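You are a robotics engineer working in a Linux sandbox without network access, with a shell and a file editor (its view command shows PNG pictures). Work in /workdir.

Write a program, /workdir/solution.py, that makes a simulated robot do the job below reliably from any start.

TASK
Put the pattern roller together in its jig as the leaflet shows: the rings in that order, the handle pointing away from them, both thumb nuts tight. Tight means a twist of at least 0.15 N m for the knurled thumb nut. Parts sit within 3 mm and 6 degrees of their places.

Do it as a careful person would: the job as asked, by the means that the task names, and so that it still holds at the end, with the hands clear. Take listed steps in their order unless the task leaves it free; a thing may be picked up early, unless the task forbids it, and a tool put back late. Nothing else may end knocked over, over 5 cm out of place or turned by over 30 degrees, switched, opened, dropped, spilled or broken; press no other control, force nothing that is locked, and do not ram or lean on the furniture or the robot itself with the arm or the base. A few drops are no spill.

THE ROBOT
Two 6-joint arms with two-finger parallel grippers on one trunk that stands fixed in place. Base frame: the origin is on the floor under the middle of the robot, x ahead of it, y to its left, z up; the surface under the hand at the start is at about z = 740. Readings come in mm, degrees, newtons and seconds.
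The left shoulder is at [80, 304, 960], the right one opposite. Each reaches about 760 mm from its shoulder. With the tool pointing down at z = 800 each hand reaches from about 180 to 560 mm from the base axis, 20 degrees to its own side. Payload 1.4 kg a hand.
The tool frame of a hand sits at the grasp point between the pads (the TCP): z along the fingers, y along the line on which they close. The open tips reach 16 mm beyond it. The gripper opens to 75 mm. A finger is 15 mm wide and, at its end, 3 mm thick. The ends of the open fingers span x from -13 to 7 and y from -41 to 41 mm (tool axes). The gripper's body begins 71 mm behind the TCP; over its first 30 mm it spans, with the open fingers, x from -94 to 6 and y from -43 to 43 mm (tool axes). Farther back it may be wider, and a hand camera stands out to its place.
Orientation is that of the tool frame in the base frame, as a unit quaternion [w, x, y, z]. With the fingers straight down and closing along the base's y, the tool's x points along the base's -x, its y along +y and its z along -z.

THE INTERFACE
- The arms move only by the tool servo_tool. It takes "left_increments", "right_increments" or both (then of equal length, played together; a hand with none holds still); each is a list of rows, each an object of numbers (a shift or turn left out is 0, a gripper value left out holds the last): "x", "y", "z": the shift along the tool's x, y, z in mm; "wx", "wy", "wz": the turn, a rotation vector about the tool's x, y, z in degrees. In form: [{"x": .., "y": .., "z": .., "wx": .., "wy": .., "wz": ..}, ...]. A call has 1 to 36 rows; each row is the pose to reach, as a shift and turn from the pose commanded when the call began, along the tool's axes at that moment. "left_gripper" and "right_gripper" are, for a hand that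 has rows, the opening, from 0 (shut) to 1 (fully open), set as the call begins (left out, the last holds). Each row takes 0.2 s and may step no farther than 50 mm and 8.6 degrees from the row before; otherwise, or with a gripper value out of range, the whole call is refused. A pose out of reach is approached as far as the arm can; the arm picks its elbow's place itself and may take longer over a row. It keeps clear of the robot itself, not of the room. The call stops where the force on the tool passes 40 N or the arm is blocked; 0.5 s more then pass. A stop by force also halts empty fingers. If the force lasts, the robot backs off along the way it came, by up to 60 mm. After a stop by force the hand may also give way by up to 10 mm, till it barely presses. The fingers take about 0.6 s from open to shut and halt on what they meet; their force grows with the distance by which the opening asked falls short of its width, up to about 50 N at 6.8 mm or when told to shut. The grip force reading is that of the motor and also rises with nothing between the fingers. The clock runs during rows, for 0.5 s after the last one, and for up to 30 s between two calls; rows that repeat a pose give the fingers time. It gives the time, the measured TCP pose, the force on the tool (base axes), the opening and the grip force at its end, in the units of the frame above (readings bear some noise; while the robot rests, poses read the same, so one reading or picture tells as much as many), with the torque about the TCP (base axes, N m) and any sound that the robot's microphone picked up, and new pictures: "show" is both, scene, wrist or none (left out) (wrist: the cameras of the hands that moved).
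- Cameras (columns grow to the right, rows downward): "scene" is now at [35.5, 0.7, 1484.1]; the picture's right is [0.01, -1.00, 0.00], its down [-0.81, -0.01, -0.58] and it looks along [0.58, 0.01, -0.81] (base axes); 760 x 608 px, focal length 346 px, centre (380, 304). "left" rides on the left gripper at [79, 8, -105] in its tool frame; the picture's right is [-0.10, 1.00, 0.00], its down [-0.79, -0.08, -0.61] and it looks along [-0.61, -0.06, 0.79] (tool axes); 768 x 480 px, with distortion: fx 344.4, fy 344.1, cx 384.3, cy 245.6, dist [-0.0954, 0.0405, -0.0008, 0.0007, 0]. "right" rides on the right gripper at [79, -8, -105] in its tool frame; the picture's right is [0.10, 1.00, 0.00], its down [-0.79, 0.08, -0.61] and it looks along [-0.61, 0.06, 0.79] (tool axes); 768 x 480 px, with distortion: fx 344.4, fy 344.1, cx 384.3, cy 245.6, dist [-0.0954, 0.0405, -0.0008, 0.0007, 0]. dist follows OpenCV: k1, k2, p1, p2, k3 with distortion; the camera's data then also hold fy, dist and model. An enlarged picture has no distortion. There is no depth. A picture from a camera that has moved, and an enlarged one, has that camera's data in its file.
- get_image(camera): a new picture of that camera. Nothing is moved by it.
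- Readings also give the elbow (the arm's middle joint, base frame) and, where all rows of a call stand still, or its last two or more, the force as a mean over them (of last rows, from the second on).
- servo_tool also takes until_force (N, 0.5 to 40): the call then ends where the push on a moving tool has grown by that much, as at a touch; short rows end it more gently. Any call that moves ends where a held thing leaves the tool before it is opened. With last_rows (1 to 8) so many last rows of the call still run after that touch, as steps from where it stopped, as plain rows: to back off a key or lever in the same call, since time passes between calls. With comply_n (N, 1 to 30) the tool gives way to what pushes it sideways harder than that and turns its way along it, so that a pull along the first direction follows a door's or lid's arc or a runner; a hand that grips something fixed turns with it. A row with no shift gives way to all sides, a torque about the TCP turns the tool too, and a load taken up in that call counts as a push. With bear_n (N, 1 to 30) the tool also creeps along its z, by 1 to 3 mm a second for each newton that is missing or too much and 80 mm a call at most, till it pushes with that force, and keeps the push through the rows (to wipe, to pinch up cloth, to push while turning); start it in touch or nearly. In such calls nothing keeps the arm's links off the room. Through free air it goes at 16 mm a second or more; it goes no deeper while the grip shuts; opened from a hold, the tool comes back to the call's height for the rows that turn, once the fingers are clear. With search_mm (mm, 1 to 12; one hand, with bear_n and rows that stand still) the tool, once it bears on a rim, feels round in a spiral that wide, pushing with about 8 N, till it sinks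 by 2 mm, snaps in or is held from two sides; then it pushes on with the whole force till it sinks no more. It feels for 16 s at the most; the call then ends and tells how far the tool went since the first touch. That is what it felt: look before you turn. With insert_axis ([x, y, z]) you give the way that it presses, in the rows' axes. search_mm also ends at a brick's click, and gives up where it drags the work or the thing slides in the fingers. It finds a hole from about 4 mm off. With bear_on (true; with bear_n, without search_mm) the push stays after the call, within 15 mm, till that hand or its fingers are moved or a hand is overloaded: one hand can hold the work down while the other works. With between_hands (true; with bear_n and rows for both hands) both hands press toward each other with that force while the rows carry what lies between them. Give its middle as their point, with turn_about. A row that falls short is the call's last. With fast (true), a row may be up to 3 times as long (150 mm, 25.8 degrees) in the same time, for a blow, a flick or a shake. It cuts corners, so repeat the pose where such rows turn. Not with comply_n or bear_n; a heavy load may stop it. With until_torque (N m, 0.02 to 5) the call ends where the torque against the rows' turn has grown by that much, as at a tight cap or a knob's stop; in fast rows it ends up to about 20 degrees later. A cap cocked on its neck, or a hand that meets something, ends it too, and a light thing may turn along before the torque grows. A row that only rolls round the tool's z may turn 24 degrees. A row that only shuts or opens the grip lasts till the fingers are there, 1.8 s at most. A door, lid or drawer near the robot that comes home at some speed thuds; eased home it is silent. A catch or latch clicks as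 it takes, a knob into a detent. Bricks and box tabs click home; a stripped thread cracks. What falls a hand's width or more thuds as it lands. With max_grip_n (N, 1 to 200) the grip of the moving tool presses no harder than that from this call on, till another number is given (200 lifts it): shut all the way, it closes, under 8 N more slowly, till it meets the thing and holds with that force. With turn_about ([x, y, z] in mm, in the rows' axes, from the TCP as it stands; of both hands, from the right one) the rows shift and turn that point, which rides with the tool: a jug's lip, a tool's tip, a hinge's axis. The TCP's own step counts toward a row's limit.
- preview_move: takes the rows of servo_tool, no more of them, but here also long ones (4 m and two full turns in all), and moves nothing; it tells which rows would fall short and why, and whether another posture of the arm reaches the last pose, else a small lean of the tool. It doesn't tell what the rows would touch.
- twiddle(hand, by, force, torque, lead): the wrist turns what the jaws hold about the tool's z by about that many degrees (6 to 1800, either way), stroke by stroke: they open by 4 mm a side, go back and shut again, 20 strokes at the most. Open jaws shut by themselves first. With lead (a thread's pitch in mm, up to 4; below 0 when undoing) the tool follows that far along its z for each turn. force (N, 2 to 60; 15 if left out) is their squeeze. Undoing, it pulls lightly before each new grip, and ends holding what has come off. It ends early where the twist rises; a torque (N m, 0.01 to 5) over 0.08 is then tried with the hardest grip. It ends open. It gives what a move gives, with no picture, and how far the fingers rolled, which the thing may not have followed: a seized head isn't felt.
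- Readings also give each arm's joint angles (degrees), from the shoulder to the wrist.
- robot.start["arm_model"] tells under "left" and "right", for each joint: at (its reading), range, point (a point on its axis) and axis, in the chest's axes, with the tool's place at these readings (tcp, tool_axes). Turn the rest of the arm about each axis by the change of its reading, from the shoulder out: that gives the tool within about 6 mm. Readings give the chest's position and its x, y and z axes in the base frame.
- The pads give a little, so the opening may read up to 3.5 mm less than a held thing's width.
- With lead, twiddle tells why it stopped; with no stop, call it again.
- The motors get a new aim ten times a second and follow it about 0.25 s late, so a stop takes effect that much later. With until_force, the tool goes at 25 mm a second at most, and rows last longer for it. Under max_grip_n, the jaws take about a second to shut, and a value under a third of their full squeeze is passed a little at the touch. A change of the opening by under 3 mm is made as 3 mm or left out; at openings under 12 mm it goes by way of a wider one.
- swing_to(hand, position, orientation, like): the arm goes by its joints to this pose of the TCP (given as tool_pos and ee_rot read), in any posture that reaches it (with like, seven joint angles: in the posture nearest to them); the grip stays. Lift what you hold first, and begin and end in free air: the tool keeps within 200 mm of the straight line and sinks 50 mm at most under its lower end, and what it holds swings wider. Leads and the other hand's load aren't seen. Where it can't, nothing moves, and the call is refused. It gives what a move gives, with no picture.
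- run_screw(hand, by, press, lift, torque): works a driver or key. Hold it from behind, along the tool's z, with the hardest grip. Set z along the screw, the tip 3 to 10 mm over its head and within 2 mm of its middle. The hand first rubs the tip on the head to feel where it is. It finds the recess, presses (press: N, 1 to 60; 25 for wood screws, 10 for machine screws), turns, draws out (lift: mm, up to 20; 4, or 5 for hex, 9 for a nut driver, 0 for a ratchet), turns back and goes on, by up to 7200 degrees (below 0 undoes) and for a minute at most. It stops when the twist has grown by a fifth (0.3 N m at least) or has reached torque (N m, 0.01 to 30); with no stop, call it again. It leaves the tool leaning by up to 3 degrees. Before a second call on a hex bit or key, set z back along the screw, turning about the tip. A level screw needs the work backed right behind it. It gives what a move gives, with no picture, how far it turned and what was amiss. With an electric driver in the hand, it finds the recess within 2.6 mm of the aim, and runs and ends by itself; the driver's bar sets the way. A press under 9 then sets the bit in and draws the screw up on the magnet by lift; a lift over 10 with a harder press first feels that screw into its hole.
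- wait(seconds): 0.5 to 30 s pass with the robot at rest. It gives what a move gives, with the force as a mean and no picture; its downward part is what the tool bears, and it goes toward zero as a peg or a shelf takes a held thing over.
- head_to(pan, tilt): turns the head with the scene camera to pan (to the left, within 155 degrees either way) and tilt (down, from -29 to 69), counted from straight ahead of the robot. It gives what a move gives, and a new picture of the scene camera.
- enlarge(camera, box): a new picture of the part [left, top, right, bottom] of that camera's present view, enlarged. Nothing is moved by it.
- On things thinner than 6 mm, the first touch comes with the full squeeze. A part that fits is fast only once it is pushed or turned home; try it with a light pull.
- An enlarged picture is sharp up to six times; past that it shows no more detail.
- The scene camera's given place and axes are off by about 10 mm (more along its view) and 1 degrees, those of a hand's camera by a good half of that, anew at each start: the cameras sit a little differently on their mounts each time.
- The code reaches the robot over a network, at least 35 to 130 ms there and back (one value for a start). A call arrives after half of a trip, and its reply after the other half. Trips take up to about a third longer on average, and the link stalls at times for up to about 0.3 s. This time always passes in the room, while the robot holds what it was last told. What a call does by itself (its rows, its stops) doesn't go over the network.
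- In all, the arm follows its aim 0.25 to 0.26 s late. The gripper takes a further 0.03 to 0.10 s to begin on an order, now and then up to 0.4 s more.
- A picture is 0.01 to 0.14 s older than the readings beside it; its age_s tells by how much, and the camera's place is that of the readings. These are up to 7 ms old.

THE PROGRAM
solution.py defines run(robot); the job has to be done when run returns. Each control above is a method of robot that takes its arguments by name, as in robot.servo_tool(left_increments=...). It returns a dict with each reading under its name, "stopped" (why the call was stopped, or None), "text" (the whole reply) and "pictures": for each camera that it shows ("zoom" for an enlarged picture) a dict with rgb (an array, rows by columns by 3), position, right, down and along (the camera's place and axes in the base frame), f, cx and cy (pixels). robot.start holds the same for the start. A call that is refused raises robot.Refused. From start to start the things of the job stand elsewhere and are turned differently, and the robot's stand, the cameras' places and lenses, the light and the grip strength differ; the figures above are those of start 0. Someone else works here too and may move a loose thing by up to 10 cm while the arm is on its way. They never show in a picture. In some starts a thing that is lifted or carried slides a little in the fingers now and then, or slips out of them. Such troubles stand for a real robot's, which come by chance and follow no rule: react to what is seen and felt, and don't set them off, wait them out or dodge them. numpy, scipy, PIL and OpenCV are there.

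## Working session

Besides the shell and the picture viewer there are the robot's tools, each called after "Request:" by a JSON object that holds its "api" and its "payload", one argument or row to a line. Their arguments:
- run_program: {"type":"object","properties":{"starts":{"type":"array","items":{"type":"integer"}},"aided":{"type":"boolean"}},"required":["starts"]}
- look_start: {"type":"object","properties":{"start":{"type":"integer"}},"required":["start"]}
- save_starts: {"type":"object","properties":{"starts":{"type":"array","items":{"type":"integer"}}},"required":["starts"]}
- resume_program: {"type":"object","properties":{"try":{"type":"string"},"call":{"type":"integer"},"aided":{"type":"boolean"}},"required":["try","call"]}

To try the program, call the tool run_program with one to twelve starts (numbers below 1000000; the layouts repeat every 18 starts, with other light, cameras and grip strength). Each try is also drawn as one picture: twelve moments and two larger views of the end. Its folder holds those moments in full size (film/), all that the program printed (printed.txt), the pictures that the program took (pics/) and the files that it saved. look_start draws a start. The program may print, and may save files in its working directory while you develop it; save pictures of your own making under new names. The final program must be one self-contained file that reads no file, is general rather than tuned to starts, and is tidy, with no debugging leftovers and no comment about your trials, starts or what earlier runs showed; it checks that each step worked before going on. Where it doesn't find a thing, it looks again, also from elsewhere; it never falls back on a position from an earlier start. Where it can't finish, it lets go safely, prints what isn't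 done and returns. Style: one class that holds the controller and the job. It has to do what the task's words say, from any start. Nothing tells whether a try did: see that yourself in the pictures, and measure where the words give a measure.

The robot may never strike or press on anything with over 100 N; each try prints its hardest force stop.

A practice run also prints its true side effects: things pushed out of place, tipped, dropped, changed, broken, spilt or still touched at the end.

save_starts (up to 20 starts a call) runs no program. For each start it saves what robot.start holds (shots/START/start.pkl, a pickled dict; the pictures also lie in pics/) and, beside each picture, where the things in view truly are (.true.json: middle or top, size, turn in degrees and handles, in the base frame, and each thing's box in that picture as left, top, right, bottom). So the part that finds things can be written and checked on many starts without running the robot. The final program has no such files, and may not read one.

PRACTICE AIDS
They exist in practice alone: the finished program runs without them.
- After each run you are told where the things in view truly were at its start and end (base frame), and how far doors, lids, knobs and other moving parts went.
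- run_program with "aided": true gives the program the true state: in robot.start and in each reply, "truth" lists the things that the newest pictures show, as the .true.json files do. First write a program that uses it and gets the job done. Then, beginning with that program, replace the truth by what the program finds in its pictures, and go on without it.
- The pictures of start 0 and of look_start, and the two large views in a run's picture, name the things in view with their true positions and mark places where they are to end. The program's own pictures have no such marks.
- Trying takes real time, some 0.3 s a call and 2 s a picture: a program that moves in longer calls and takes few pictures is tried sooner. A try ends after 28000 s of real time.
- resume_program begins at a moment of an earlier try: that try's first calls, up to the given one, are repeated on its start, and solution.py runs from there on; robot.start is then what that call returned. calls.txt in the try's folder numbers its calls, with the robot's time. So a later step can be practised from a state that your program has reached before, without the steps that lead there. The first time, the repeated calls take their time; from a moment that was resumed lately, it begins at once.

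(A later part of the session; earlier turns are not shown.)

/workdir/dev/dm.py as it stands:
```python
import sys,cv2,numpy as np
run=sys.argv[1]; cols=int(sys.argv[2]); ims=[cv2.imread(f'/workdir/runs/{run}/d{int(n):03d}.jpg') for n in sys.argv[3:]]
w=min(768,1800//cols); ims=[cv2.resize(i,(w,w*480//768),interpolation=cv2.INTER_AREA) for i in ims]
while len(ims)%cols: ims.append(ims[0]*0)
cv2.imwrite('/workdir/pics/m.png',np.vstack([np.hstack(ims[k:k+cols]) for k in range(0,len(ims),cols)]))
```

```bash
cd /workdir; grep -n "ring" runs/015_start5/out.txt | grep -v survey | cut -c1-150 | sed -n '1,3p;12,40p' | grep "inspect\|plan"; grep "check_hold" runs/015_start5/out.txt | cut -c1-150; sed -n '182,186p;236,240p;294,331p' runs/015_start5/out.txt | grep -v "travel\|reach" | cut -c1-190
```

```text
71:       plan teal ring left q0.96 open 55 [130.9 266.5  18.2] h-1 l35 r0 
75: 193.7 inspect: teal ring [134.9 266.8   8. ] ax[ 0. -0.] yaw-0.6 moved [ 0.2  0.2 -0.   0.  -0.  -0. ] #30 TRUE [135. 267.   8.] t0 y-128.0 [87]
76: 196.8 inspect: teal ring [133.9 264.9   8. ] ax[ 0. -0.] yaw-0.6 moved [-1.  -1.9 -0.  -0.  -0.   0. ] #31 TRUE [135. 267.   8.] t0 y-128.0 [88]
115: 302.1 inspect: teal ring [ 51.1 322.2   8. ] ax[ 0. -0.] yaw-13.6 moved [-3.2  1.8 -0.7 -0.3  0.1  0. ] #60 TRUE [ 52. 321.   8.] t0 y-143.0 [88]
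120:       plan teal ring left q0.96 open 55 [ 47.6 321.   18.2] h-0 l35 r0 
123: 316.6 inspect: teal ring [ 51.2 321.    8. ] ax[ 0. -0.] yaw-0.3 moved [-0.2  0.   0.   0.   0.  -0. ] #63 TRUE [ 52. 321.   8.] t0 y-143.0 [86]
124: 318.8 inspect: teal ring [ 51.2 320.9   8. ] ax[0. 0.] yaw-0.3 moved [-0.  -0.1 -0.  -0.  -0.   0. ] #64 TRUE [ 52. 321.   8.] t0 y-143.0 [90]
173:       plan yellow ring left q0.96 open 55 [ 78.5 110.5  18.2] h-99 l35 r-0 
176: 440.9 inspect: yellow ring [ 77.9 106.6   8. ] ax[-0. -0.] yaw1.0 moved [-0.  -0.1 -0.  -0.  -0.   0. ] #101 TRUE [ 78. 107.   8.] t0 y38.0 [85]
177: 444.1 inspect: yellow ring [ 79.3 109.9   8. ] ax[-0. -0.] yaw1.0 moved [ 1.4  3.2 -0.  -0.  -0.   0. ] #102 TRUE [ 78. 107.   8.] t0 y38.0 [83]
227:       plan pink ring left q0.96 open 55 [ 91.8 181.5  18.2] h-87 l35 r-0 
230: 569.6 inspect: pink ring [ 93.2 176.5   8. ] ax[-0. -0.] yaw-87.0 moved [ 1.3 -1.2 -0.  -0.  -0.   0. ] #139 TRUE [ 92. 178.   8.] t0 y76.0 [70]
231: 572.0 inspect: pink ring [ 91.5 176.9   8. ] ax[ 0. -0.] yaw-87.0 moved [-1.7  0.4 -0.  -0.   0.  -0. ] #140 TRUE [ 92. 178.   8.] t0 y76.0 [77]
  85.8 check_hold: slid [-0.1 -0.1 -1.  -0.1 -0.1  0. ] w 20.9 #4 [98]
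 143.7 check_hold: slid [-0.3 -0.   1.8 -0.  -0.3  0. ] w 16.6 #17 [100]
 203.1 check_hold: slid [-1.6 -0.3  2.6 -0.1 -0.2  0. ] w 37.1 #32 [82]
 326.1 check_hold: slid [-1.9 -0.3  1.8 -0.   0.3  0. ] w 37.3 #65 [86]
 452.4 check_hold: slid [-3.3 -0.2  4.2 -0.5  0.   0.3] w 36.7 #103 [83]
 578.3 check_hold: slid [-1.2 -0.2  1.  -0.1 -0.1  0. ] w 36.7 #141 [87]
 736.0 check_hold: slid [-0.4  0.4  1.2 -0.3  0.6 -0.3] w 21.8 #195 [84]
 456.2 check_aim: [  0.5  26.  164.3] ax[-0.   0.4] yaw-9.9 corr [0.3 0.6 0.4] slid [-0.1  0.   0.1 -0. ] F [0. 0. 1.] #104 TRUE [  2.  28. 165.] t0 y27.0 [84 82]
 461.2 check_aim: [ -1.   24.1 151.5] ax[ 0.1 -0.3] yaw-10.4 corr [-0.8 -1.2 -0.1] slid [-0.2 -0.   0.2 -0. ] F [-1.  0. -1.] #105 TRUE [  0.  26. 152.] t0 y27.0 [92 84]
 465.5 check_aim: [ -0.4  25.1 152.1] ax[-0.1  0.3] yaw-10.2 corr [-0.3 -0.5 -0.6] slid [ 0.2  0.  -0.2 -0. ] F [ 6. -3.  0.] #106 TRUE [  1.  27. 153.] t0 y27.0 [86 85]
 581.4 check_aim: [  1.3  24.7 160.8] ax[ 0.7 -0.4] yaw-90.1 corr [ 0.1 -0.3  0.5] slid [-0. -0.  0.  0.] F [ 3. -1.  0.] #142 TRUE [  2.  28. 161.] t1 y74.0 [84 87]
 586.1 check_aim: [  0.8  25.3 153.1] ax[-0.2  0.1] yaw-90.0 corr [ 0.4 -0.2  0.4] slid [-0.1  0.   0.1 -0. ] F [-0.  0.  0.] #143 TRUE [  1.  29. 154.] t0 y74.0 [88 85]
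 588.4 check_aim: [  0.2  24.9 153.2] ax[0.1 0.1] yaw-90.0 corr [ 0.6 -0.   0.7] slid [-0.3 -0.   0.4 -0.1] F [0. 0. 1.] #144 TRUE [  1.  29. 154.] t0 y74.0 [88 86]
 590.4 check_aim: [ -0.3  23.7 148.5] ax[-0.1  0.3] yaw-89.8 corr [0.3 0.2 1.3] slid [-0.3 -0.1  0.4 -0.1] F [-0.  1.  6.] #145 TRUE [  1.  29. 150.] t0 y74.0 [93 83]
 593.8 check_aim: [ -0.4  25.5 152. ] ax[0.3 0.1] yaw-90.5 corr [-0.2 -0.5  0. ] slid [ 0.1 -0.  -0.1 -0. ] F [-2.  1. -1.] #146 TRUE [  0.  30. 154.] t0 y73.0 [86 86]
===== step 5 handle time 715.5 real 1692
       plan handle right q0.88 open 37 [  24.2 -211.    18.6] h86 l25 r-0 
 725.5 take_bearings: right True off [-0.2  1.7  0.3  0.   0.   0.3] bias [-0.1  0.4  0.1 -0.   0.   0.1] [82 82 82]
 725.5 inspect: handle [  27.9 -150.    12. ] ax[0. 0.] yaw-92.9 moved [-0.2  0.2  0.  -0.   0.   0.8] #193 TRUE [  25. -201.   12.] t0 y-93.0 [91]
 729.8 inspect: handle [  27.7 -148.    12. ] ax[-0. -0.] yaw-92.8 moved [-0.2  1.9  0.   0.  -0.   0.1] #194 TRUE [  25. -201.   12.] t0 y-93.0 [85]
 736.0 check_hold: slid [-0.4  0.4  1.2 -0.3  0.6 -0.3] w 21.8 #195 [84]
 736.0 pick: True [91 85 84]
 739.0 take_bearings: right True off [ 0.2 -0.4 -0.3  0.1 -0.1 -0.1] bias [-0.2 -0.1 -0.2  0.1 -0.1 -0. ] [91]
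 739.0 check_aim: [ -1.  -23.3 165.3] ax[-0.   0.2] yaw-90.0 corr [-0.4 -0.  -0.2] slid [ 0.  -0.1  0.  -0. ] F [-6. -2. -2.] #196 TRUE [  0. -77. 167.] t0 y-90.0 [100  72]
 742.9 check_aim: [ -0.3 -24.7 156. ] ax[ 0.3 -0.2] yaw-90.0 corr [-0.4 -0.2 -0.5] slid [-0.3  0.1  0.3 -0.1] F [-3. -1. -1.] #197 TRUE [  1. -78. 157.] t0 y-90.0 [100  78]
 744.9 check_aim: [  1.2 -24.9 152.6] ax[ 0.1 -0.1] yaw-89.8 corr [-0.6  0.1 -0.1] slid [ 0.2 -0.1 -0.2 -0.1] F [-3. -1. -0.] #198 TRUE [  2. -78. 154.] t0 y-90.0 [100  74]
 747.4 check_aim: [ -0.1 -25.4 155.9] ax[0.5 0. ] yaw-89.7 corr [-0.7 -0.1 -0.6] slid [-0.2  0.1  0.2  0. ] F [3. 2. 0.] #199 TRUE [  1. -79. 157.] t0 y-90.0 [98 79]
 749.4 check_aim: [  1.6 -25.4 152. ] ax[-0.3  0. ] yaw-90.3 corr [-0.5 -0.1 -0.5] slid [ 0.1 -0.1 -0.3 -0. ] F [0. 0. 1.] #200 TRUE [  2. -79. 154.] t0 y-91.0 [95 76]
 755.0 check_aim: [  0.8 -24.7 156.6] ax[0.1 0.2] yaw-90.2 corr [ 0.2 -0.4 -0.8] slid [-0.1  0.   0.1  0.1] F [-2. -3. -1.] #201 TRUE [  1. -78. 158.] t0 y-91.0 [100  78]
 755.0 check_aim: [  0.8 -24.6 156.6] ax[0.1 0.1] yaw-90.2 corr [ 0.2 -0.4 -0.8] slid [-0.1 -0.   0.1 -0. ] F [-2. -3. -1.] #202 TRUE [  1. -78. 158.] t0 y-91.0 [100  78]
 757.3 check_aim: [  0.6 -23.3 149.2] ax[-0.2 -0.4] yaw-90.4 corr [ 0.2 -0.8 -2. ] slid [ 0.1 -0.  -0.2 -0.1] F [4. 2. 0.] #203 TRUE [  1. -77. 151.] t1 y-91.0 [100  77]
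 761.0 check_aim: [ -0.3 -24.7 137.2] ax[0.4 0.1] yaw-90.1 corr [-0.1 -1.  -0.1] slid [0.1 0.  0.  0.1] F [ 2.  2. -0.] #204 TRUE [  0. -78. 138.] t0 y-90.0 [98 77]
 764.3 check_aim: [ -0.5 -25.2 136.1] ax[-0.2 -0.2] yaw-89.7 corr [-0.5 -0.1  0.2] slid [ 0.5 -0.1 -0.5  0. ] F [3. 2. 0.] #205 TRUE [  0. -78. 136.] t1 y-90.0 [97 81]
 766.4 check_aim: [ -0.6 -25.3 131. ] ax[-0.1 -0.3] yaw-89.6 corr [-0.6 -0.4  1.5] slid [-0.4  0.1  0.4 -0. ] F [2. 2. 2.] #206 TRUE [  0. -77. 130.] t1 y-90.0 [89 79]
 768.0 check_aim: [ -1.3 -25.  135.3] ax[ 0.2 -0.1] yaw-89.7 corr [-0.9 -0.2  1. ] slid [-0.3  0.   0.2 -0.1] F [-1.  1. -1.] #207 TRUE [  0. -78. 135.] t0 y-90.0 [84 79]
 772.3 check_aim: [  0.7 -25.5 133.8] ax[-0.3  0.1] yaw-90.3 corr [-0.3  0.1  0.1] slid [ 0.4 -0.1 -0.4 -0. ] F [-1. -0. -1.] #208 TRUE [  1. -79. 134.] t0 y-90.0 [98 79]
 773.6 check_aim: [  0.1 -24.7 136.1] ax[0.2 0. ] yaw-90.3 corr [-1.   0.6  0.2] slid [-0.4  0.1  0.4 -0. ] F [-2. -0. -1.] #209 TRUE [  0. -78. 137.] t0 y-90.0 [94 77]
 776.0 check_aim: [ -0.1 -24.9 135.8] ax[-0.2 -0. ] yaw-89.8 corr [-1.4  1.   0.2] slid [-0.  -0.   0.1  0. ] F [1. 3. 1.] #210 TRUE [  1. -79. 136.] t0 y-90.0 [94 77]
 778.0 check_aim: [ -0.8 -28.3 132.5] ax[-0.3 -0.5] yaw-89.9 corr [-1.2  0.4  1.4] slid [ 1.7 -0.3 -1.8 -0.4] F [-0.  1.  1.] #211 TRUE [  0. -79. 131.] t0 y-90.0 [92 85]
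 783.5 check_aim: [  1.7 -26.2 134.9] ax[-0.4  0. ] yaw-90.2 corr [ 0.2 -1.2  0.1] slid [ 0.5 -0.1 -0.5 -0.3] F [-2. -0. -1.] #212 TRUE [  2. -77. 135.] t0 y-90.0 [96 83]
 784.8 check_aim: [  0.9 -25.6 135.9] ax[ 0.3 -0.3] yaw-90.2 corr [ 0.9 -1.3 -0.2] slid [ 0.7 -0.1 -0.8 -0.4] F [ 2.  2. -0.] #213 TRUE [  1. -75. 136.] t1 y-90.0 [98 82]
 788.1 check_aim: [ -0.7 -24.1 135.1] ax[-0.1  0.6] yaw-89.8 corr [ 0.8 -1.6  0. ] slid [-0.3  0.1  0.4  0.2] F [ 1. -0. -1.] #214 TRUE [  0. -74. 136.] t1 y-90.0 [98 79]
 790.2 check_aim: [  0.7 -22.8 129.5] ax[-0.1 -0.3] yaw-90.3 corr [ 0.2 -0.1 -1.6] slid [-0.9  0.1  0.2 -0.1] F [2. 0. 2.] #215 TRUE [  1. -74. 131.] t0 y-90.0 [90 84]
       release at [ 39.5 -52.2  84.2] h91 l28 r-1 [38.7  7.5 81.6] ax[-1.  -3.9] yaw-89.0
 796.5 find_on_rod: None score 0.40 at seat 0.15 median 0.18 #216 TRUE [  1. -86. 119.] t15 y-90.0 
 796.5 !! thread: it is not to be seen on its rod [97.5 79.  90.  84. ]
 796.5 !! install: it is not to be seen on its rod [97.5 79.  90.  84. ]
 802.2 find_on_rod: None score 0.20 at seat 0.06 median 0.14 #217 TRUE [  3. -86. 119.] t15 y-88.0 
 802.2 survey: #218 teal ring [-103.  336.    8.]; pink ring [-144.  119.    8.]; yellow ring [-108.  206.    8.]; sleeve [-121. -174.   22.]; plate [ -35. -200.    9.]; nut [ 91. -31.   7.]
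```

```bash
cd /workdir; python dev/dm.py 015_start5 2 31 32 33 38
```

```text
(no output)
```

View /workdir/pics/m.png

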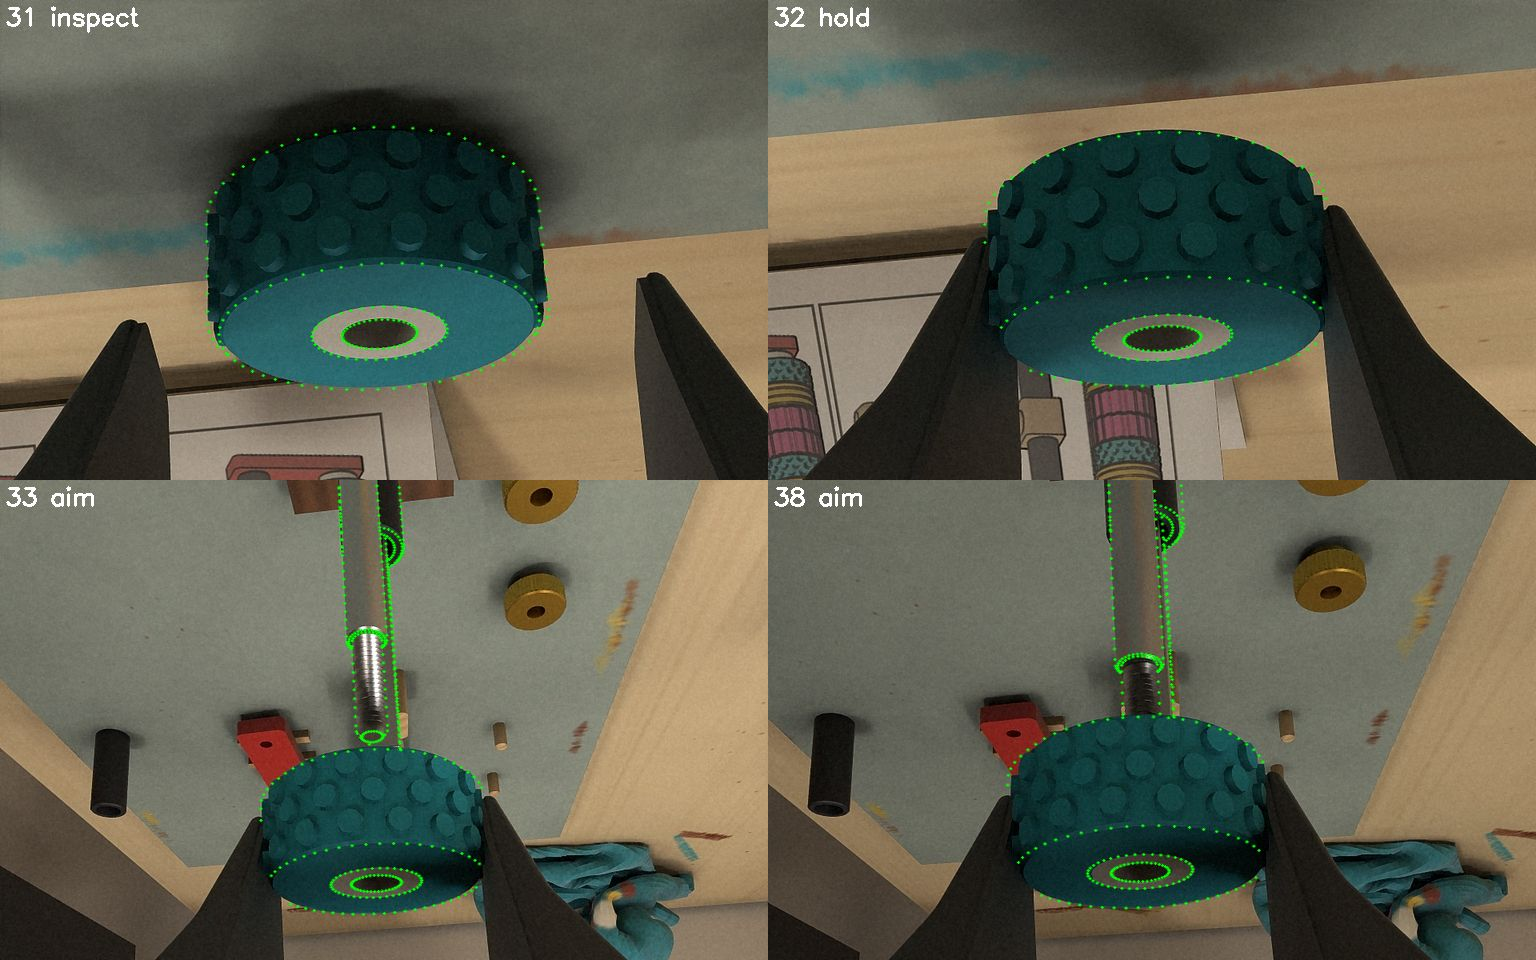

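```bash
cd /workdir && wc -l src/*.py && cat build.sh && cat src/a_head.py src/b_models.py
```

```text
  124 src/a_head.py
  110 src/b_models.py
  174 src/c_vision.py
   72 src/d_scene.py
  152 src/e_parts.py
  161 src/f_arm.py
  187 src/g_plan.py
  102 src/h_move.py
  120 src/i_look.py
  130 src/j_work.py
    5 src/k_nuts.py
   88 src/y_main.py
  110 src/z_debug.py
 1535 total
#!/bin/bash
# build.sh [debug|final] ; build.sh resume TRY STEP [extra.py]
cd /workdir
cat src/[a-y]_*.py > solution.py
[ "$1" = final ] && exit
cat src/z_debug.py >> solution.py
if [ "$1" = resume ]; then python - "$2" "$3" <<'P'
import sys,pickle,base64,zlib
raw=open('/workdir/runs/%s/state%02d.pkl'%(sys.argv[1],int(sys.argv[2])),'rb').read(); t=pickle.loads(raw)['time']
open('/workdir/solution.py','a').write('RESUME = %r\n'%base64.b64encode(zlib.compress(raw)))
c=[l.split() for l in open('/workdir/runs/%s/calls.txt'%sys.argv[1])]
print('time',t,[x for x in c if x[3]=='servo_tool' and float(x[1])<=t+.11][-2:])
P
[ -n "$4" ] && cat "$4" >> solution.py
fi
python -m py_compile solution.py
"""Puts the pattern roller together in its jig.

Lengths are mm, angles degrees, poses 4 x 4 matrices. The world frame is the project board's: its origin
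is the middle of the board's top, x points away from the robot and z up. A part's z runs along its hole.
"""
from types import SimpleNamespace as Record

import cv2
import numpy as np
from numpy.linalg import inv, norm
from scipy.optimize import least_squares
from scipy.spatial import ConvexHull
from scipy.spatial.transform import Rotation

EYE = np.eye(4)
UP = np.array([0., 0., 1.])


def turn(axis, angle):
    """Turns about x, y or z (0, 1 or 2) by one angle or an array of them."""
    angle = np.radians(angle)
    i, j = (axis + 1) % 3, (axis + 2) % 3
    pose = np.tile(EYE, np.shape(angle) + (1, 1))
    pose[..., i, i] = pose[..., j, j] = np.cos(angle)
    pose[..., j, i] = np.sin(angle)
    pose[..., i, j] = -np.sin(angle)
    return pose


def shift(*offset):
    """Shifts by a vector, an array of vectors, or x, y and z."""
    offset = np.asarray(offset[0] if len(offset) == 1 else offset, float)
    pose = np.tile(EYE, offset.shape[:-1] + (1, 1))
    pose[..., :3, 3] = offset
    return pose


def nudge(step, pivot=(0, 0, 0)):
    """Shifts the pivot by step[:3] and turns about it by the rotation vector step[3:]."""
    pose = EYE.copy()
    pose[:3, :3] = Rotation.from_rotvec(step[3:], degrees=True).as_matrix()
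    pose[:3, 3] = step[:3] + pivot - pose[:3, :3] @ pivot
    return pose


def gap(a, b):
    """The shift and rotation vector, in the outer frame, that lead from pose a to pose b."""
    spin = Rotation.from_matrix(b[..., :3, :3] @ np.swapaxes(a[..., :3, :3], -1, -2))
    return np.concatenate([b[..., :3, 3] - a[..., :3, 3], spin.as_rotvec(degrees=True)], -1)


def moved(pose, step):
    return nudge(step, pose[:3, 3]) @ pose


def carry(pose, points):
    return points @ np.swapaxes(pose[..., :3, :3], -1, -2) + pose[..., None, :3, 3]


def unit(vector):
    return vector / (norm(vector, axis=-1, keepdims=True) + 1e-12)


def loop(z, half_x, half_y=None, corner=0., at=(0, 0), sides=40):
    """A level circle, or a level rectangle with rounded corners."""
    if half_y is None:
        half_y = corner = half_x
    else:
        sides = 16 if corner else 4
    angle = (np.arange(sides) + .5) * 2 * np.pi / sides
    ray = np.c_[np.cos(angle), np.sin(angle)]
    flat = np.sign(ray) * [half_x - corner, half_y - corner] + corner * ray / np.cos(np.pi / sides) ** .67
    return np.c_[flat + at, np.full(sides, float(z))]


def lathe(*profile, **options):
    return np.vstack([loop(z, radius, **options) for z, radius in profile])


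def block(low, high, half_x, half_y, corner=0., at=(0, 0), bevel=0.):
    levels = ((low, bevel), (low + bevel, 0), (high - bevel, 0), (high, bevel))
    return np.vstack([loop(z, half_x - cut, half_y - cut, corner and corner - cut, at) for z, cut in levels])


def shape(solids, marks=(), step=2.5):
    """A union of convex solids, cut up into short edges. Marks are (loop, 1 on top or -1 beneath, weight)."""
    edges, planes = [], []
    for points in solids:
        hull = ConvexHull(points)
        planes.append(np.unique(hull.equations.round(5), axis=0))
        for face, neighbours in enumerate(hull.neighbors):
            for corner, other in enumerate(neighbours):
                one, two = hull.equations[[face, other], :3]
                if face < other and one @ two < .9999:
                    crease = one @ two < (.8 if max(abs(one[2]), abs(two[2])) > .999 else .45)
                    edges.append((*points[np.delete(hull.simplices[face], corner)], one, two, crease, 1.))
    for points, side, weight in marks:
        edges += [(a, b, side * UP, side * UP, True, weight) for a, b in zip(points, np.roll(points, 1, 0))]
    pieces = [np.r_[a + (b - a) * (k + .5) / count, unit(b - a), one, two, crease, weight * norm(b - a) / count]
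              for a, b, one, two, crease, weight in edges
              for count in [int(np.ceil(norm(b - a) / step))] for k in range(count)]
    pieces, corners = np.array(pieces), np.vstack(solids or [points for points, _, _ in marks])
    skin = np.vstack([corners, pieces[:, :3]])
    balls = [np.r_[points.mean(0), norm(points - points.mean(0), axis=1).max()] for points in solids]
    return Record(planes=planes, balls=np.array(balls), corners=corners, solids=solids,
                  skin=skin[np.unique((skin / 3).round(), axis=0, return_index=True)[1]],
                  point=pieces[:, :3], along=pieces[:, 3:6], faces=pieces[:, 6:12].reshape(-1, 2, 3),
                  crease=pieces[:, 12] > 0, weight=pieces[:, 13])


def depth(form, points):
    """How far points lie outside a shape; below zero inside."""
    return np.min([(points @ planes[:, :3].T + planes[:, 3]).max(-1) for planes in form.planes], 0)




def crust(form, spacing):
    """Points all over a shape's surface."""
    low, high = form.corners.min(0), form.corners.max(0)
    grid = np.stack(np.meshgrid(*map(np.arange, low + .1, high, [1.5] * 3)), -1).reshape(-1, 3)
    outside = depth(form, grid)
    points = np.vstack([form.corners, grid[(outside < 0) & (outside > -1.6)]])
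    return np.vstack([form.corners, points[np.unique((points / spacing).round(), axis=0, return_index=True)[1]]])


# The work: heights above the board, and the parts' shapes. The board's own height is a first guess.
BOARD_HEIGHT, TABLE, FOOT, SHOULDER, TIP = 752., -12., 8., 120.8, 141.8
JIG = shift(35, 20, 0)
ROUND_ROD, SQUARE_ROD = 25., -25.
LYING = turn(1, 90)


def both_faces(half, loops):
    return [(points + side * half * UP, side, weight) for side in (1, -1) for points, weight in loops]


BOARD_TOP = shape([block(-.01, 0, 150, 380)], step=10)
BOARD = shape([block(TABLE + .5, 0, 149.5, 379.3)], step=8)
BENCH = shape([block(TABLE - 30, TABLE, 400, 600, at=(185, 0))], step=100)
FITTINGS = shape([block(0, FOOT - .15, 27.4, 52.4, at=JIG[:2, 3])]
                 + [block(0, 5, 20, 3, at=(-35, y)) for y in (-188, -212)]
                 + [lathe((0, 3.5), (14, 3.5), at=(90, y), sides=16) for y in (-200, -260)])
FRAME = shape([lathe((FOOT, 3.97), (SHOULDER - .4, 3.97), (SHOULDER, 3.6), at=(0, ROUND_ROD), sides=32),
               block(FOOT, SHOULDER - .7, 3.9, 3.9, at=(0, SQUARE_ROD))]
              + [lathe((SHOULDER - drop, 2.96), (TIP - 1.4, 2.96), (TIP, 2), at=(0, y), sides=24)
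                 for y, drop in ((ROUND_ROD, 0), (SQUARE_ROD, .7))],
              [(loop(FOOT, 13, 38, 4), 1, 1)], step=2)
RING = shape([lathe((-8, 18.75), (-6.7, 20), (6.7, 20), (8, 18.75), sides=56)],
             both_faces(8, [(loop(0, 7.98), 3), (loop(0, 4.42), 3)]))
BUSH = shape([lathe((-4.05, 10.4), (-3.35, 11), (3.35, 11), (4.05, 10.4))], both_faces(4.05, [(loop(0, 4.75), 2)]), step=1.5)
SLEEVE = shape([lathe((-22.2, 8.46), (-21.55, 8.95), (21.55, 8.95), (22.2, 8.46))], both_faces(22.2, [(loop(0, 6.25), 1)]))
NUT = shape([lathe((-2.8, 11.9), (-1.5, 12.25), (5.7, 12.25), (7.05, 11.4)), lathe((-7, 7.1), (-2.8, 7.1))],
            both_faces(7.05, [(loop(0, 3.64), 2)]), step=1.5)
PLATE = shape([block(-4, 4, 38, 13.05, 4.2)], both_faces(4, [(loop(0, 3.3, at=(x, 0), sides=24), 2) for x in (25, -25)]))
HANDLE = shape([block(-12, 12, 12.05, 12.05, 3.2),
                carry(LYING, lathe((12, 7.45), (30, 9.45), (48, 11.1), (84, 12), (106, 10.7), (114.2, 7.8), sides=32))],
               both_faces(12, [(loop(0, 4.32, 4.32), 2)]))


# The hand, in the tool's frame. A finger's inner face is at y = 0.
FINGER_LINE = np.array([(-55.1, 2.5, -38), (-6.7, 0, 15.4), (6, 0, 16), (6, 3.1, 17.2), (6.3, 7.8, -10.7),
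                        (6.4, 22, -45)])
FINGER_CUTS = [[(x, y, z) for x in (6.5, front) for y in (0, thick)]
               for z, front, thick in ((16, -7, 3), (-11, -31, 8), (-45, -69, 22), (-58, -94, 28), (-71, -94, 30))]
FINGER_LINES = {side: shape([], [(FINGER_LINE * (1, side, 1), -1, 1)], step=1.) for side in (1, -1)}
FINGERS = {side: shape([np.array(cuts) * (1, side, 1) for cuts in (FINGER_CUTS[0] + FINGER_CUTS[1],
                                                                   sum(FINGER_CUTS[1:], []))]) for side in (1, -1)}
PALM = shape([block(-101, -71, 51, 46, at=(-44, 0)), lathe((-205, 36), (-101, 32), at=(-44, 0), sides=12),
              block(-137, -113, 48, 18, at=(28, 0)), carry(shift(79, 0, -105) @ turn(1, -37.5), block(-30, 0, 18, 27))])
FINGER_CRUST, PALM_CRUST = crust(FINGERS[1], 5), crust(PALM, 8)

# The arm: offsets from joint to joint, the joints' axes and ranges, and (link, kg, centre) of its masses.
LINKS = np.array([(20., 0, 0), (0, 0, 264), (-60, 0, 245), (0, 0, 74), (0, 0, 0)])
AXES, TOOL = (2, 1, 1, 1, 0, 2), np.array([44.2, 0, 166.3])
LOWEST, HIGHEST = np.array([-148, -88, 25, -88, 2, -118]), np.array([173, 118, 175, 88, 178, 118])
MASSES = [(1, 1.4, (0, 0, 132)), (2, 1., (-30, 0, 122)), (3, .45, (0, 0, 50)), (4, .4, (0, 0, 20)), (5, .7, (5, 0, 70))]
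# Its errors: joint offsets, joint sag per N m, the stand's pose and the camera's mount.
USUAL_ERRORS = np.r_[np.zeros(6), 0, .04, .05, .7, .9, 1.2, np.zeros(12)]
ERROR_SPREAD = np.array([.5, .7, 1.2, 2, 2, 3.5, .01, .1, .3, .4, .5, 1, 12, 12, 12, 1, 1, 1, 6, 6, 6, .5, .5, .5])


# What the hands keep out of: the things at the table's ends and, in the base frame, the robot.
CLUTTER = shape([block(TABLE, 105, 200, 120, at=(260, y)) for y in (-535, 535)], step=500)
TRUNK = shape([block(700, 880, 150, 600), lathe((700, 70), (1500, 70), sides=12)]
              + [lathe((700, 92), (1080, 92), at=(60, y), sides=12) for y in (-300, 300)], step=500)
MARGINS = np.array([2., 4, 7, 12, 22])
CELL, FLOOR_PLAN = 1.5, np.mgrid[-600:460:1.5, -700:700:1.5].astype(np.float32)
PARKED = np.array([-35, -1.5, 97, 84.5, 90, -35])
PAD, STANDOFF, GRIP_FORCE = np.array([-.5, 0, 6]), 55., 30.


def kind(form, colour, count, width, rests, leans=(), holds=None, twins=None):
    """What is known of a kind of part.

    Rests and leans are how it may lie, holds the frames on whose y the fingers close across its width,
    twins the turns that make no difference to it."""
    spins = turn(2, np.arange(0, 360, 10))
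    return Record(form=form, colour=colour, count=count, width=width, rests=rests, leans=leans,
                  half=form.corners[:, 2].max(), round=holds is None, holds=spins if holds is None else np.array(holds),
                  twins=np.array([*spins, *spins @ FLIP] if twins is None else twins))


FLIP, ABOUT_TURN = turn(0, 180), turn(2, 180)
AROUND, HALF_AROUND = np.arange(0, 360, 30), np.arange(0, 180, 15)
DISC_RESTS = [EYE, *turn(2, HALF_AROUND) @ LYING]
DISC_LEANS = [*turn(2, AROUND) @ turn(1, 18), *turn(2, AROUND) @ turn(1, 35)]
KINDS = {
    'teal ring': kind(RING, 'teal', 2, 40, DISC_RESTS, DISC_LEANS),
    'pink ring': kind(RING, 'pink', 2, 40, DISC_RESTS, DISC_LEANS),
    'yellow ring': kind(RING, 'yellow', 2, 40, DISC_RESTS, DISC_LEANS),
    'sleeve': kind(SLEEVE, 'black', 2, 18, DISC_RESTS),
    'plate': kind(PLATE, 'red', 1, 26, [*turn(2, np.arange(0, 180, 6)), *turn(2, np.arange(0, 180, 10)) @ turn(0, 90)],
                  holds=[shift(x, 0, 0) @ way for x in (0, -12, 12, -24, 24) for way in (EYE, ABOUT_TURN)],
                  twins=[EYE, FLIP, ABOUT_TURN, FLIP @ ABOUT_TURN]),
    'handle': kind(HANDLE, 'wood', 1, 22, [pose @ turn(0, roll) for pose in turn(2, np.arange(0, 360, 6)) for roll in (0, 90)],
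                   holds=[shift(x, 0, 0) @ turn(0, roll) @ way for x in (38, 58) for roll in HALF_AROUND
                          for way in (EYE, ABOUT_TURN)], twins=[EYE, FLIP]),
    'nut': kind(NUT, 'brass', 2, 24, [EYE, FLIP, *turn(2, np.arange(0, 360, 20)) @ LYING],
                [*turn(2, AROUND) @ turn(1, 30), *turn(2, AROUND) @ turn(1, 150)], twins=turn(2, np.arange(0, 360, 10))),
    'bush': kind(BUSH, 'white', 2, 22, DISC_RESTS, DISC_LEANS),
}

# The leaflet's steps: each part with its place on the frame, and how far above that it may be let go.
STEPS = [Record(index=index, name=name, pose=shift(0, y, z) @ turn(2, -90),
                drop={'handle': 1., 'plate': 1., 'nut': 7.}.get(name, 3.5)) for index, (name, y, z) in enumerate([
    ('bush', ROUND_ROD, 12), ('sleeve', SQUARE_ROD, 30), ('teal ring', ROUND_ROD, 24), ('yellow ring', ROUND_ROD, 40),
    ('pink ring', ROUND_ROD, 56), ('handle', SQUARE_ROD, 64), ('pink ring', ROUND_ROD, 72), ('teal ring', ROUND_ROD, 88),
    ('yellow ring', ROUND_ROD, 104), ('bush', ROUND_ROD, 116), ('sleeve', SQUARE_ROD, 98), ('plate', 0, 124),
    ('nut', ROUND_ROD, 135), ('nut', SQUARE_ROD, 135)])]
# Where to feel for a hole, along and across the camera's line of sight.
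FEELERS = [(0, 0), (-.7, 0), (.7, 0), (0, 0), (-1.4, 0), (1.4, 0), (0, .6), (0, -.6)]
```

```bash
cd /workdir && cat src/c_vision.py src/d_scene.py
```

```text
class Roller:
    # ---------------------------------------------------------------- fitting shapes to pictures

    @staticmethod
    def project(view, points):
        """Pixels and distances of world points."""
        local = (points - view.pose[:3, 3]) @ view.pose[:3, :3]
        return local[..., :2] / np.maximum(local[..., 2:], 1) * view.f + view.centre, local[..., 2]

    @staticmethod
    def ray(view, pixels):
        flat = (np.asarray(pixels) - view.centre) / view.f
        return np.concatenate([flat, np.ones_like(flat[..., :1])], -1) @ view.pose[:3, :3].T

    def ground(self, view, pixels, height):
        """The points at this height that the pixels show."""
        ray, eye = self.ray(view, pixels), view.pose[:3, 3]
        return eye + ray * ((height - eye[2]) / np.minimum(ray[..., 2:], -1e-3))

    @staticmethod
    def sample(image, pixels):
        grid = pixels.reshape(-1, pixels.shape[-2], 2).astype(np.float32)
        values = cv2.remap(image, grid, None, cv2.INTER_LINEAR, borderMode=cv2.BORDER_REPLICATE)
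        return values.reshape(pixels.shape[:-1] + image.shape[2:])

    @staticmethod
    def hidden(eye, points, things, margin):
        """Which points lie behind the things, grown by the margin, as seen from the eye."""
        covered = np.zeros(len(points), bool)
        for form, pose in things:
            back = inv(pose)
            origin = carry(back, eye[None])[0]
            rays = carry(back, points) - origin
            length = norm(rays, axis=1)
            for planes, ball in zip(form.planes, form.balls):
                middle = ball[:3] - origin
                near = np.flatnonzero(middle @ middle - (rays @ middle / length) ** 2 < (ball[3] + 2) ** 2)
                slope = rays[near] @ planes[:, :3].T
                cross = (margin - planes[:, :3] @ origin - planes[:, 3]) / np.where(abs(slope) < 1e-9, 1e-9, slope)
                enter = np.where(slope < 0, cross, 0).max(1)
                leave = np.where(slope < 0, 1, cross).min(1)
                covered[near[enter < np.minimum(leave, 1)]] = True
        return covered

    def outline(self, view, things, screens=()):
        """The edges of the things (pairs of shape and pose) that the view shows: points, directions, weights."""
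        eye, found = view.pose[:3, 3], []
        for form, pose in things:
            sight = unit(carry(inv(pose), eye[None]) - form.point)
            facing = np.einsum('nkj,nj->nk', form.faces, sight)
            shown = (facing.max(1) > 0) & (form.crease | (facing.min(1) <= 0))
            shown &= ~(form.crease & (facing.min(1) > 0) & (facing.max(1) < .12))
            found.append(np.c_[carry(pose, form.point[shown]), form.along[shown] @ pose[:3, :3].T, form.weight[shown]])
        found = np.vstack(found)
        pixels, distance = self.project(view, found[:, :3])
        found = found[(distance > 20) & (pixels > 4).all(1) & (pixels < np.array(view.rgb.shape[1::-1]) - 5).all(1)]
        found = found[~self.hidden(eye, found[:, :3], things, -.08)]
        found = found[~self.hidden(eye, found[:, :3], screens, .6)]
        return found[:, :3], found[:, 3:6], found[:, 6]

    def across(self, view, points, along):
        """Pixels of edge points, the edges' normals in the picture, and how much they are foreshortened."""
        pixels, distance = self.project(view, points)
        run = self.project(view, points + .1 * along)[0] - pixels
        return pixels, unit(run)[:, ::-1] * [1, -1], norm(run, axis=1) * 10 * distance / view.f

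    @staticmethod
    def grain(view, scale):
        """The direction of the picture's edges as cosine and sine of twice their angle, at a reduced size."""
        if scale not in view.cache:
            small = cv2.resize(view.rgb, None, fx=1 / scale, fy=1 / scale, interpolation=cv2.INTER_AREA)
            small = cv2.GaussianBlur(np.log(small + 15), (0, 0), .7)
            dx, dy = cv2.Sobel(small, -1, 1, 0, scale=1 / 8), cv2.Sobel(small, -1, 0, 1, scale=1 / 8)
            xx, yy, xy = (dx * dx).sum(2), (dy * dy).sum(2), (dx * dy).sum(2)
            field = np.dstack([xx - yy, 2 * xy]) / (xx + yy + .05 ** 2)[..., None]
            view.cache[scale] = cv2.GaussianBlur(field, (0, 0), .6)
        return view.cache[scale]

    def seek(self, view, things, radius, screens=()):
        """Slides the things across the view, by up to the radius, to where the picture has their edges.

        Gives the score and the shift."""
        points, along, weight = self.outline(view, things, screens)
        if len(points) < 12:
            return 0., EYE
        every = len(points) // 160 + 1
        points, along, weight = points[::every], along[::every], weight[::every]
        pixels, normal, seen = self.across(view, points, along)
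        size = self.project(view, points.mean(0))[1] / view.f
        scale = int(np.clip(round(.4 / size), 1, 4))
        span = int(min(radius / size / scale + 1, 90))
        field = self.grain(view, scale)
        pattern = np.c_[normal[:, 0] ** 2 - normal[:, 1] ** 2, 2 * normal.prod(1)] * (weight * seen)[:, None]
        spots = ((pixels + .5) / scale - .5).round().astype(int)
        low, high = spots.min(0), spots.max(0) + 1
        template = np.zeros((*(high - low)[::-1], 2), np.float32)
        np.add.at(template, tuple((spots - low).T[::-1]), pattern / (weight @ seen))
        window = cv2.warpAffine(field, np.c_[np.eye(2), span - low], tuple(map(int, high - low + 2 * span)))
        _, score, _, best = cv2.minMaxLoc(cv2.matchTemplate(window, template, cv2.TM_CCORR))
        return score, shift(view.pose[:3, :2] @ (np.array(best) - span) * scale * size)

    def align(self, view, things, slack, screens):
        """Searches widely for the motion of the things, about the eye, that lays them on the picture's edges."""
        points, along, weight = self.outline(view, things, screens)
        if len(points) < 12:
            return EYE
        eye, chance = view.pose[:3, 3], weight * self.across(view, points, along)[2]
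        chosen = self.dice.choice(len(points), 240, p=chance / chance.sum())
        points, normal = points[chosen], self.across(view, points[chosen], along[chosen])[1]
        pattern = np.c_[normal[:, 0] ** 2 - normal[:, 1] ** 2, 2 * normal.prod(1)]
        best = np.zeros((1, 6))
        for scale, spread in ((8, 1), (8, .4), (6, .25), (4, .15), (4, .08), (3, .05)):
            steps = best[self.dice.integers(len(best), size=3000)] + self.dice.normal(size=(3000, 6)) * slack * spread
            spin = Rotation.from_rotvec(steps[:, 3:], degrees=True).as_matrix()
            pixels = self.project(view, (points - eye) @ spin.transpose(0, 2, 1) + eye + steps[:, None, :3])[0]
            field = cv2.copyMakeBorder(self.grain(view, scale), 1, 1, 1, 1, cv2.BORDER_CONSTANT)
            score = (self.sample(field, (pixels + .5) / scale + .5) * pattern).sum(2).mean(1)
            best = steps[np.argsort(.003 * np.square(steps / slack).sum(1) - score)[:25]]
        return nudge(best[0], eye)

    def edges(self, view, pixels, normal, reach):
        """Offsets along the normals to the clearest edge within reach, and how clear it is (0 to 1)."""
        offsets = np.arange(-reach - 2, reach + 2.1, .5 if reach < 5 else 1.)
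        line = pixels[:, None] + normal[:, None] * offsets[:, None]
        side = normal[:, None, ::-1] * [1, -1]
        colour = sum(self.sample(view.rgb, line + k * side) for k in (-1.5, 0, 1.5)) / 3
        lag = 2 if reach < 5 else 1
        slope = norm(colour[:, 2 * lag:] - colour[:, :-2 * lag], axis=2)
        offsets, rows = offsets[lag:-lag], np.arange(len(pixels))
        peaks = (slope[:, 1:-1] >= slope[:, :-2]) & (slope[:, 1:-1] > slope[:, 2:])
        clear = slope / (slope + .12 * colour[:, lag:-lag].mean(2) + 4)
        best = (clear[:, 1:-1] * peaks * np.exp(-.5 * (offsets[1:-1] / reach) ** 2)).argmax(1) + 1
        before, top, after = slope[rows, best - 1], slope[rows, best], slope[rows, best + 1]
        between = np.clip((after - before) / (2 * (2 * top - before - after) + 1e-6), -.5, .5)
        strength = np.clip((clear[rows, best] - .2) / .35, 0, 1) * peaks[rows, best - 1]
        return offsets[best] + between * (offsets[1] - offsets[0]), strength

    def fit(self, views, things, pivot, slack, screens=(), reaches=(8, 5, 3, 2, 2)):
        """Moves the things, as one body, onto their edges in the views.

        Slack is how far the six freedoms about the pivot may be off. Gives the motion, the share of the
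        outline that was found and the information matrix."""
        step, prior = np.zeros(6), np.diag(1 / np.square(slack))
        information, share = np.zeros((6, 6)), 0.
        for reach in reaches:
            motion = nudge(step, pivot)
            placed = [(form, motion @ pose) for form, pose in things]
            rows = []
            for view in views:
                points, along, weight = self.outline(view, placed, screens)
                if len(points) < 8:
                    continue
                pixels, normal, seen = self.across(view, points, along)
                offset, strength = self.edges(view, pixels, normal, reach)
                distance = self.project(view, points)[1]
                pull = np.c_[normal, -(normal * (pixels - view.centre)).sum(1) / view.f] @ view.pose[:3, :3].T
                pull *= (view.f / distance)[:, None]
                twist = np.radians(np.cross(points - pivot - step[:3], pull))
                blur = np.hypot(.35, .04 * view.f / distance)
                rows.append(np.c_[pull, twist, offset, strength, weight * seen, blur])
            if not rows:
                return EYE, 0., information
            rows = np.vstack(rows)
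            slopes, (offset, strength, weight, blur) = rows[:, :6], rows[:, 6:].T
            change = np.zeros(6)
            for width in np.geomspace(reach, max(.5, reach / 4), 5):
                miss = offset - slopes @ change
                trust = strength * weight * min(.2, 60 / weight.sum()) / blur ** 2 / (1 + (miss / width) ** 2) ** 2
                information = slopes.T @ (slopes * trust[:, None])
                change = np.linalg.solve(information + prior, slopes.T @ (trust * offset) - prior @ step)
            step = step + change
            share = (strength * (abs(offset - slopes @ change) < 2.5 * blur)) @ weight / weight.sum()
        return nudge(step, pivot), share, information

    # ---------------------------------------------------------------- the scene camera

    @staticmethod
    def as_view(picture, pose=None, gain=1.):
        if pose is None:
            pose = shift(picture['position'])
            axes = np.array([picture['right'], picture['down'], picture['along']]).T
            pose[:3, :3] = Rotation.from_matrix(axes).as_matrix()
        return Record(rgb=(picture['rgb'] * gain).astype(np.float32), pose=pose, f=picture['f'],
                      centre=np.array([picture['cx'], picture['cy']]) - .5, cache={})

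    def mosaic(self, whole, corners):
        """The part of the scene camera's view that holds the corners, stitched from enlarged pictures."""
        size = np.array(whole.rgb.shape[1::-1])
        tile, pixels = size // 4, self.project(whole, corners)[0].clip(0, size)
        count = np.ceil(np.ptp(pixels, axis=0) / tile).astype(int)
        first = np.clip((pixels.min(0) + pixels.max(0) - count * tile) / 2, 0, size - count * tile).astype(int)
        rows = []
        for row in range(count[1]):
            rows.append([])
            for column in range(count[0]):
                left, top = map(int, first + tile * (column, row))
                box = [left, top, left + int(tile[0]), top + int(tile[1])]
                piece = self.as_view(self.robot.enlarge(camera='scene', box=box)['pictures']['zoom'])
                small = cv2.resize(piece.rgb, tuple(map(int, tile)), interpolation=cv2.INTER_AREA)
                plain = whole.rgb[box[1]:box[3], box[0]:box[2]]
                fair = (np.maximum(small, plain) < 245) & (small > 15)
                rows[-1].append(piece.rgb * np.median(plain[fair] / small[fair]))
                if not row and not column:
                    view = piece
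        view.rgb, view.pose = np.vstack([np.hstack(row) for row in rows]), whole.pose
        return view

    def find_board(self, view):
        """The board's pose in the frame of the view, or None. It is the large oblong less red than the table."""
        x, y = np.mgrid[100:850:5, -700:700:5]
        pixels = self.project(view, np.dstack([x, y, np.full(x.shape, BOARD_HEIGHT)]))[0]
        soft = cv2.GaussianBlur(view.rgb, (0, 0), 1.5) + 5
        redness = np.log(soft[..., 0] / soft[..., 1])
        plan = self.sample(redness, pixels).clip(*np.percentile(redness, (3, 90)))
        inner, outer = cv2.blur(plan, (152, 60)), cv2.blur(plan, (164, 72))
        spot = np.unravel_index((outer - inner).argmax(), plan.shape)
        border = (outer[spot] * 164 * 72 - inner[spot] * 152 * 60) / (164 * 72 - 152 * 60)
        mask = cv2.GaussianBlur((redness < (border + inner[spot]) / 2) * np.float32(200), (0, 0), 3)
        stencil = Record(**{**vars(view), 'rgb': np.dstack([mask] * 3)})
        pose = shift(x[spot], y[spot], BOARD_HEIGHT)
        slack = (30, 30, 30, 2, 2, 5)
        pose = self.fit([stencil], [(BOARD_TOP, pose)], pose[:3, 3], slack, reaches=(60, 40, 20, 10, 5))[0] @ pose
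        motion, share, _ = self.fit([view], self.fixed(pose), pose[:3, 3], slack, reaches=(4, 3, 2, 2))
        return motion @ pose if share > .35 else None

    @staticmethod
    def fixed(board=EYE):
        return [(BOARD, board), (FITTINGS, board), (FRAME, board @ JIG)]

    def white_gain(self, view):
        """The gains that turn the board's top into a set grey."""
        x, y = np.mgrid[-140:141:10, -370:371:10]
        pixels, distance = self.project(view, np.dstack([x, y, 0 * x]))
        shown = (distance > 0) & (pixels > 0).all(-1) & (pixels < view.rgb.shape[1::-1]).all(-1)
        return 128 / np.median(self.sample(view.rgb, pixels)[shown], axis=0)

    def find_leaflet(self, view):
        """A shape around the leaflet, which leans behind the board and is paler than the table."""
        x, y = np.mgrid[158:330:2, -400:400:2]
        plan = np.log(self.sample(view.rgb, self.project(view, np.dstack([x, y, np.full(x.shape, TABLE)]))[0]) + 8)
        pale = cv2.morphologyEx(np.uint8(plan[..., 0] - plan[..., 2] < .13), cv2.MORPH_CLOSE, np.ones((7, 7)))
        _, labels = cv2.connectedComponents(cv2.morphologyEx(pale, cv2.MORPH_OPEN, np.ones((15, 15))))
        sheet = (labels > 0) & (labels == np.bincount(labels[-1], labels[-1] > 0).argmax())
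        foot = np.vstack([np.c_[x[sheet] - 4, y[sheet]], (330, -300), (330, 300), (440, -300), (440, 300)])
        foot = np.c_[foot[ConvexHull(foot).vertices], np.full(len(ConvexHull(foot).vertices), TABLE)]
        return shape([np.vstack([foot, foot + (110, 0, 257)])], step=500)
```

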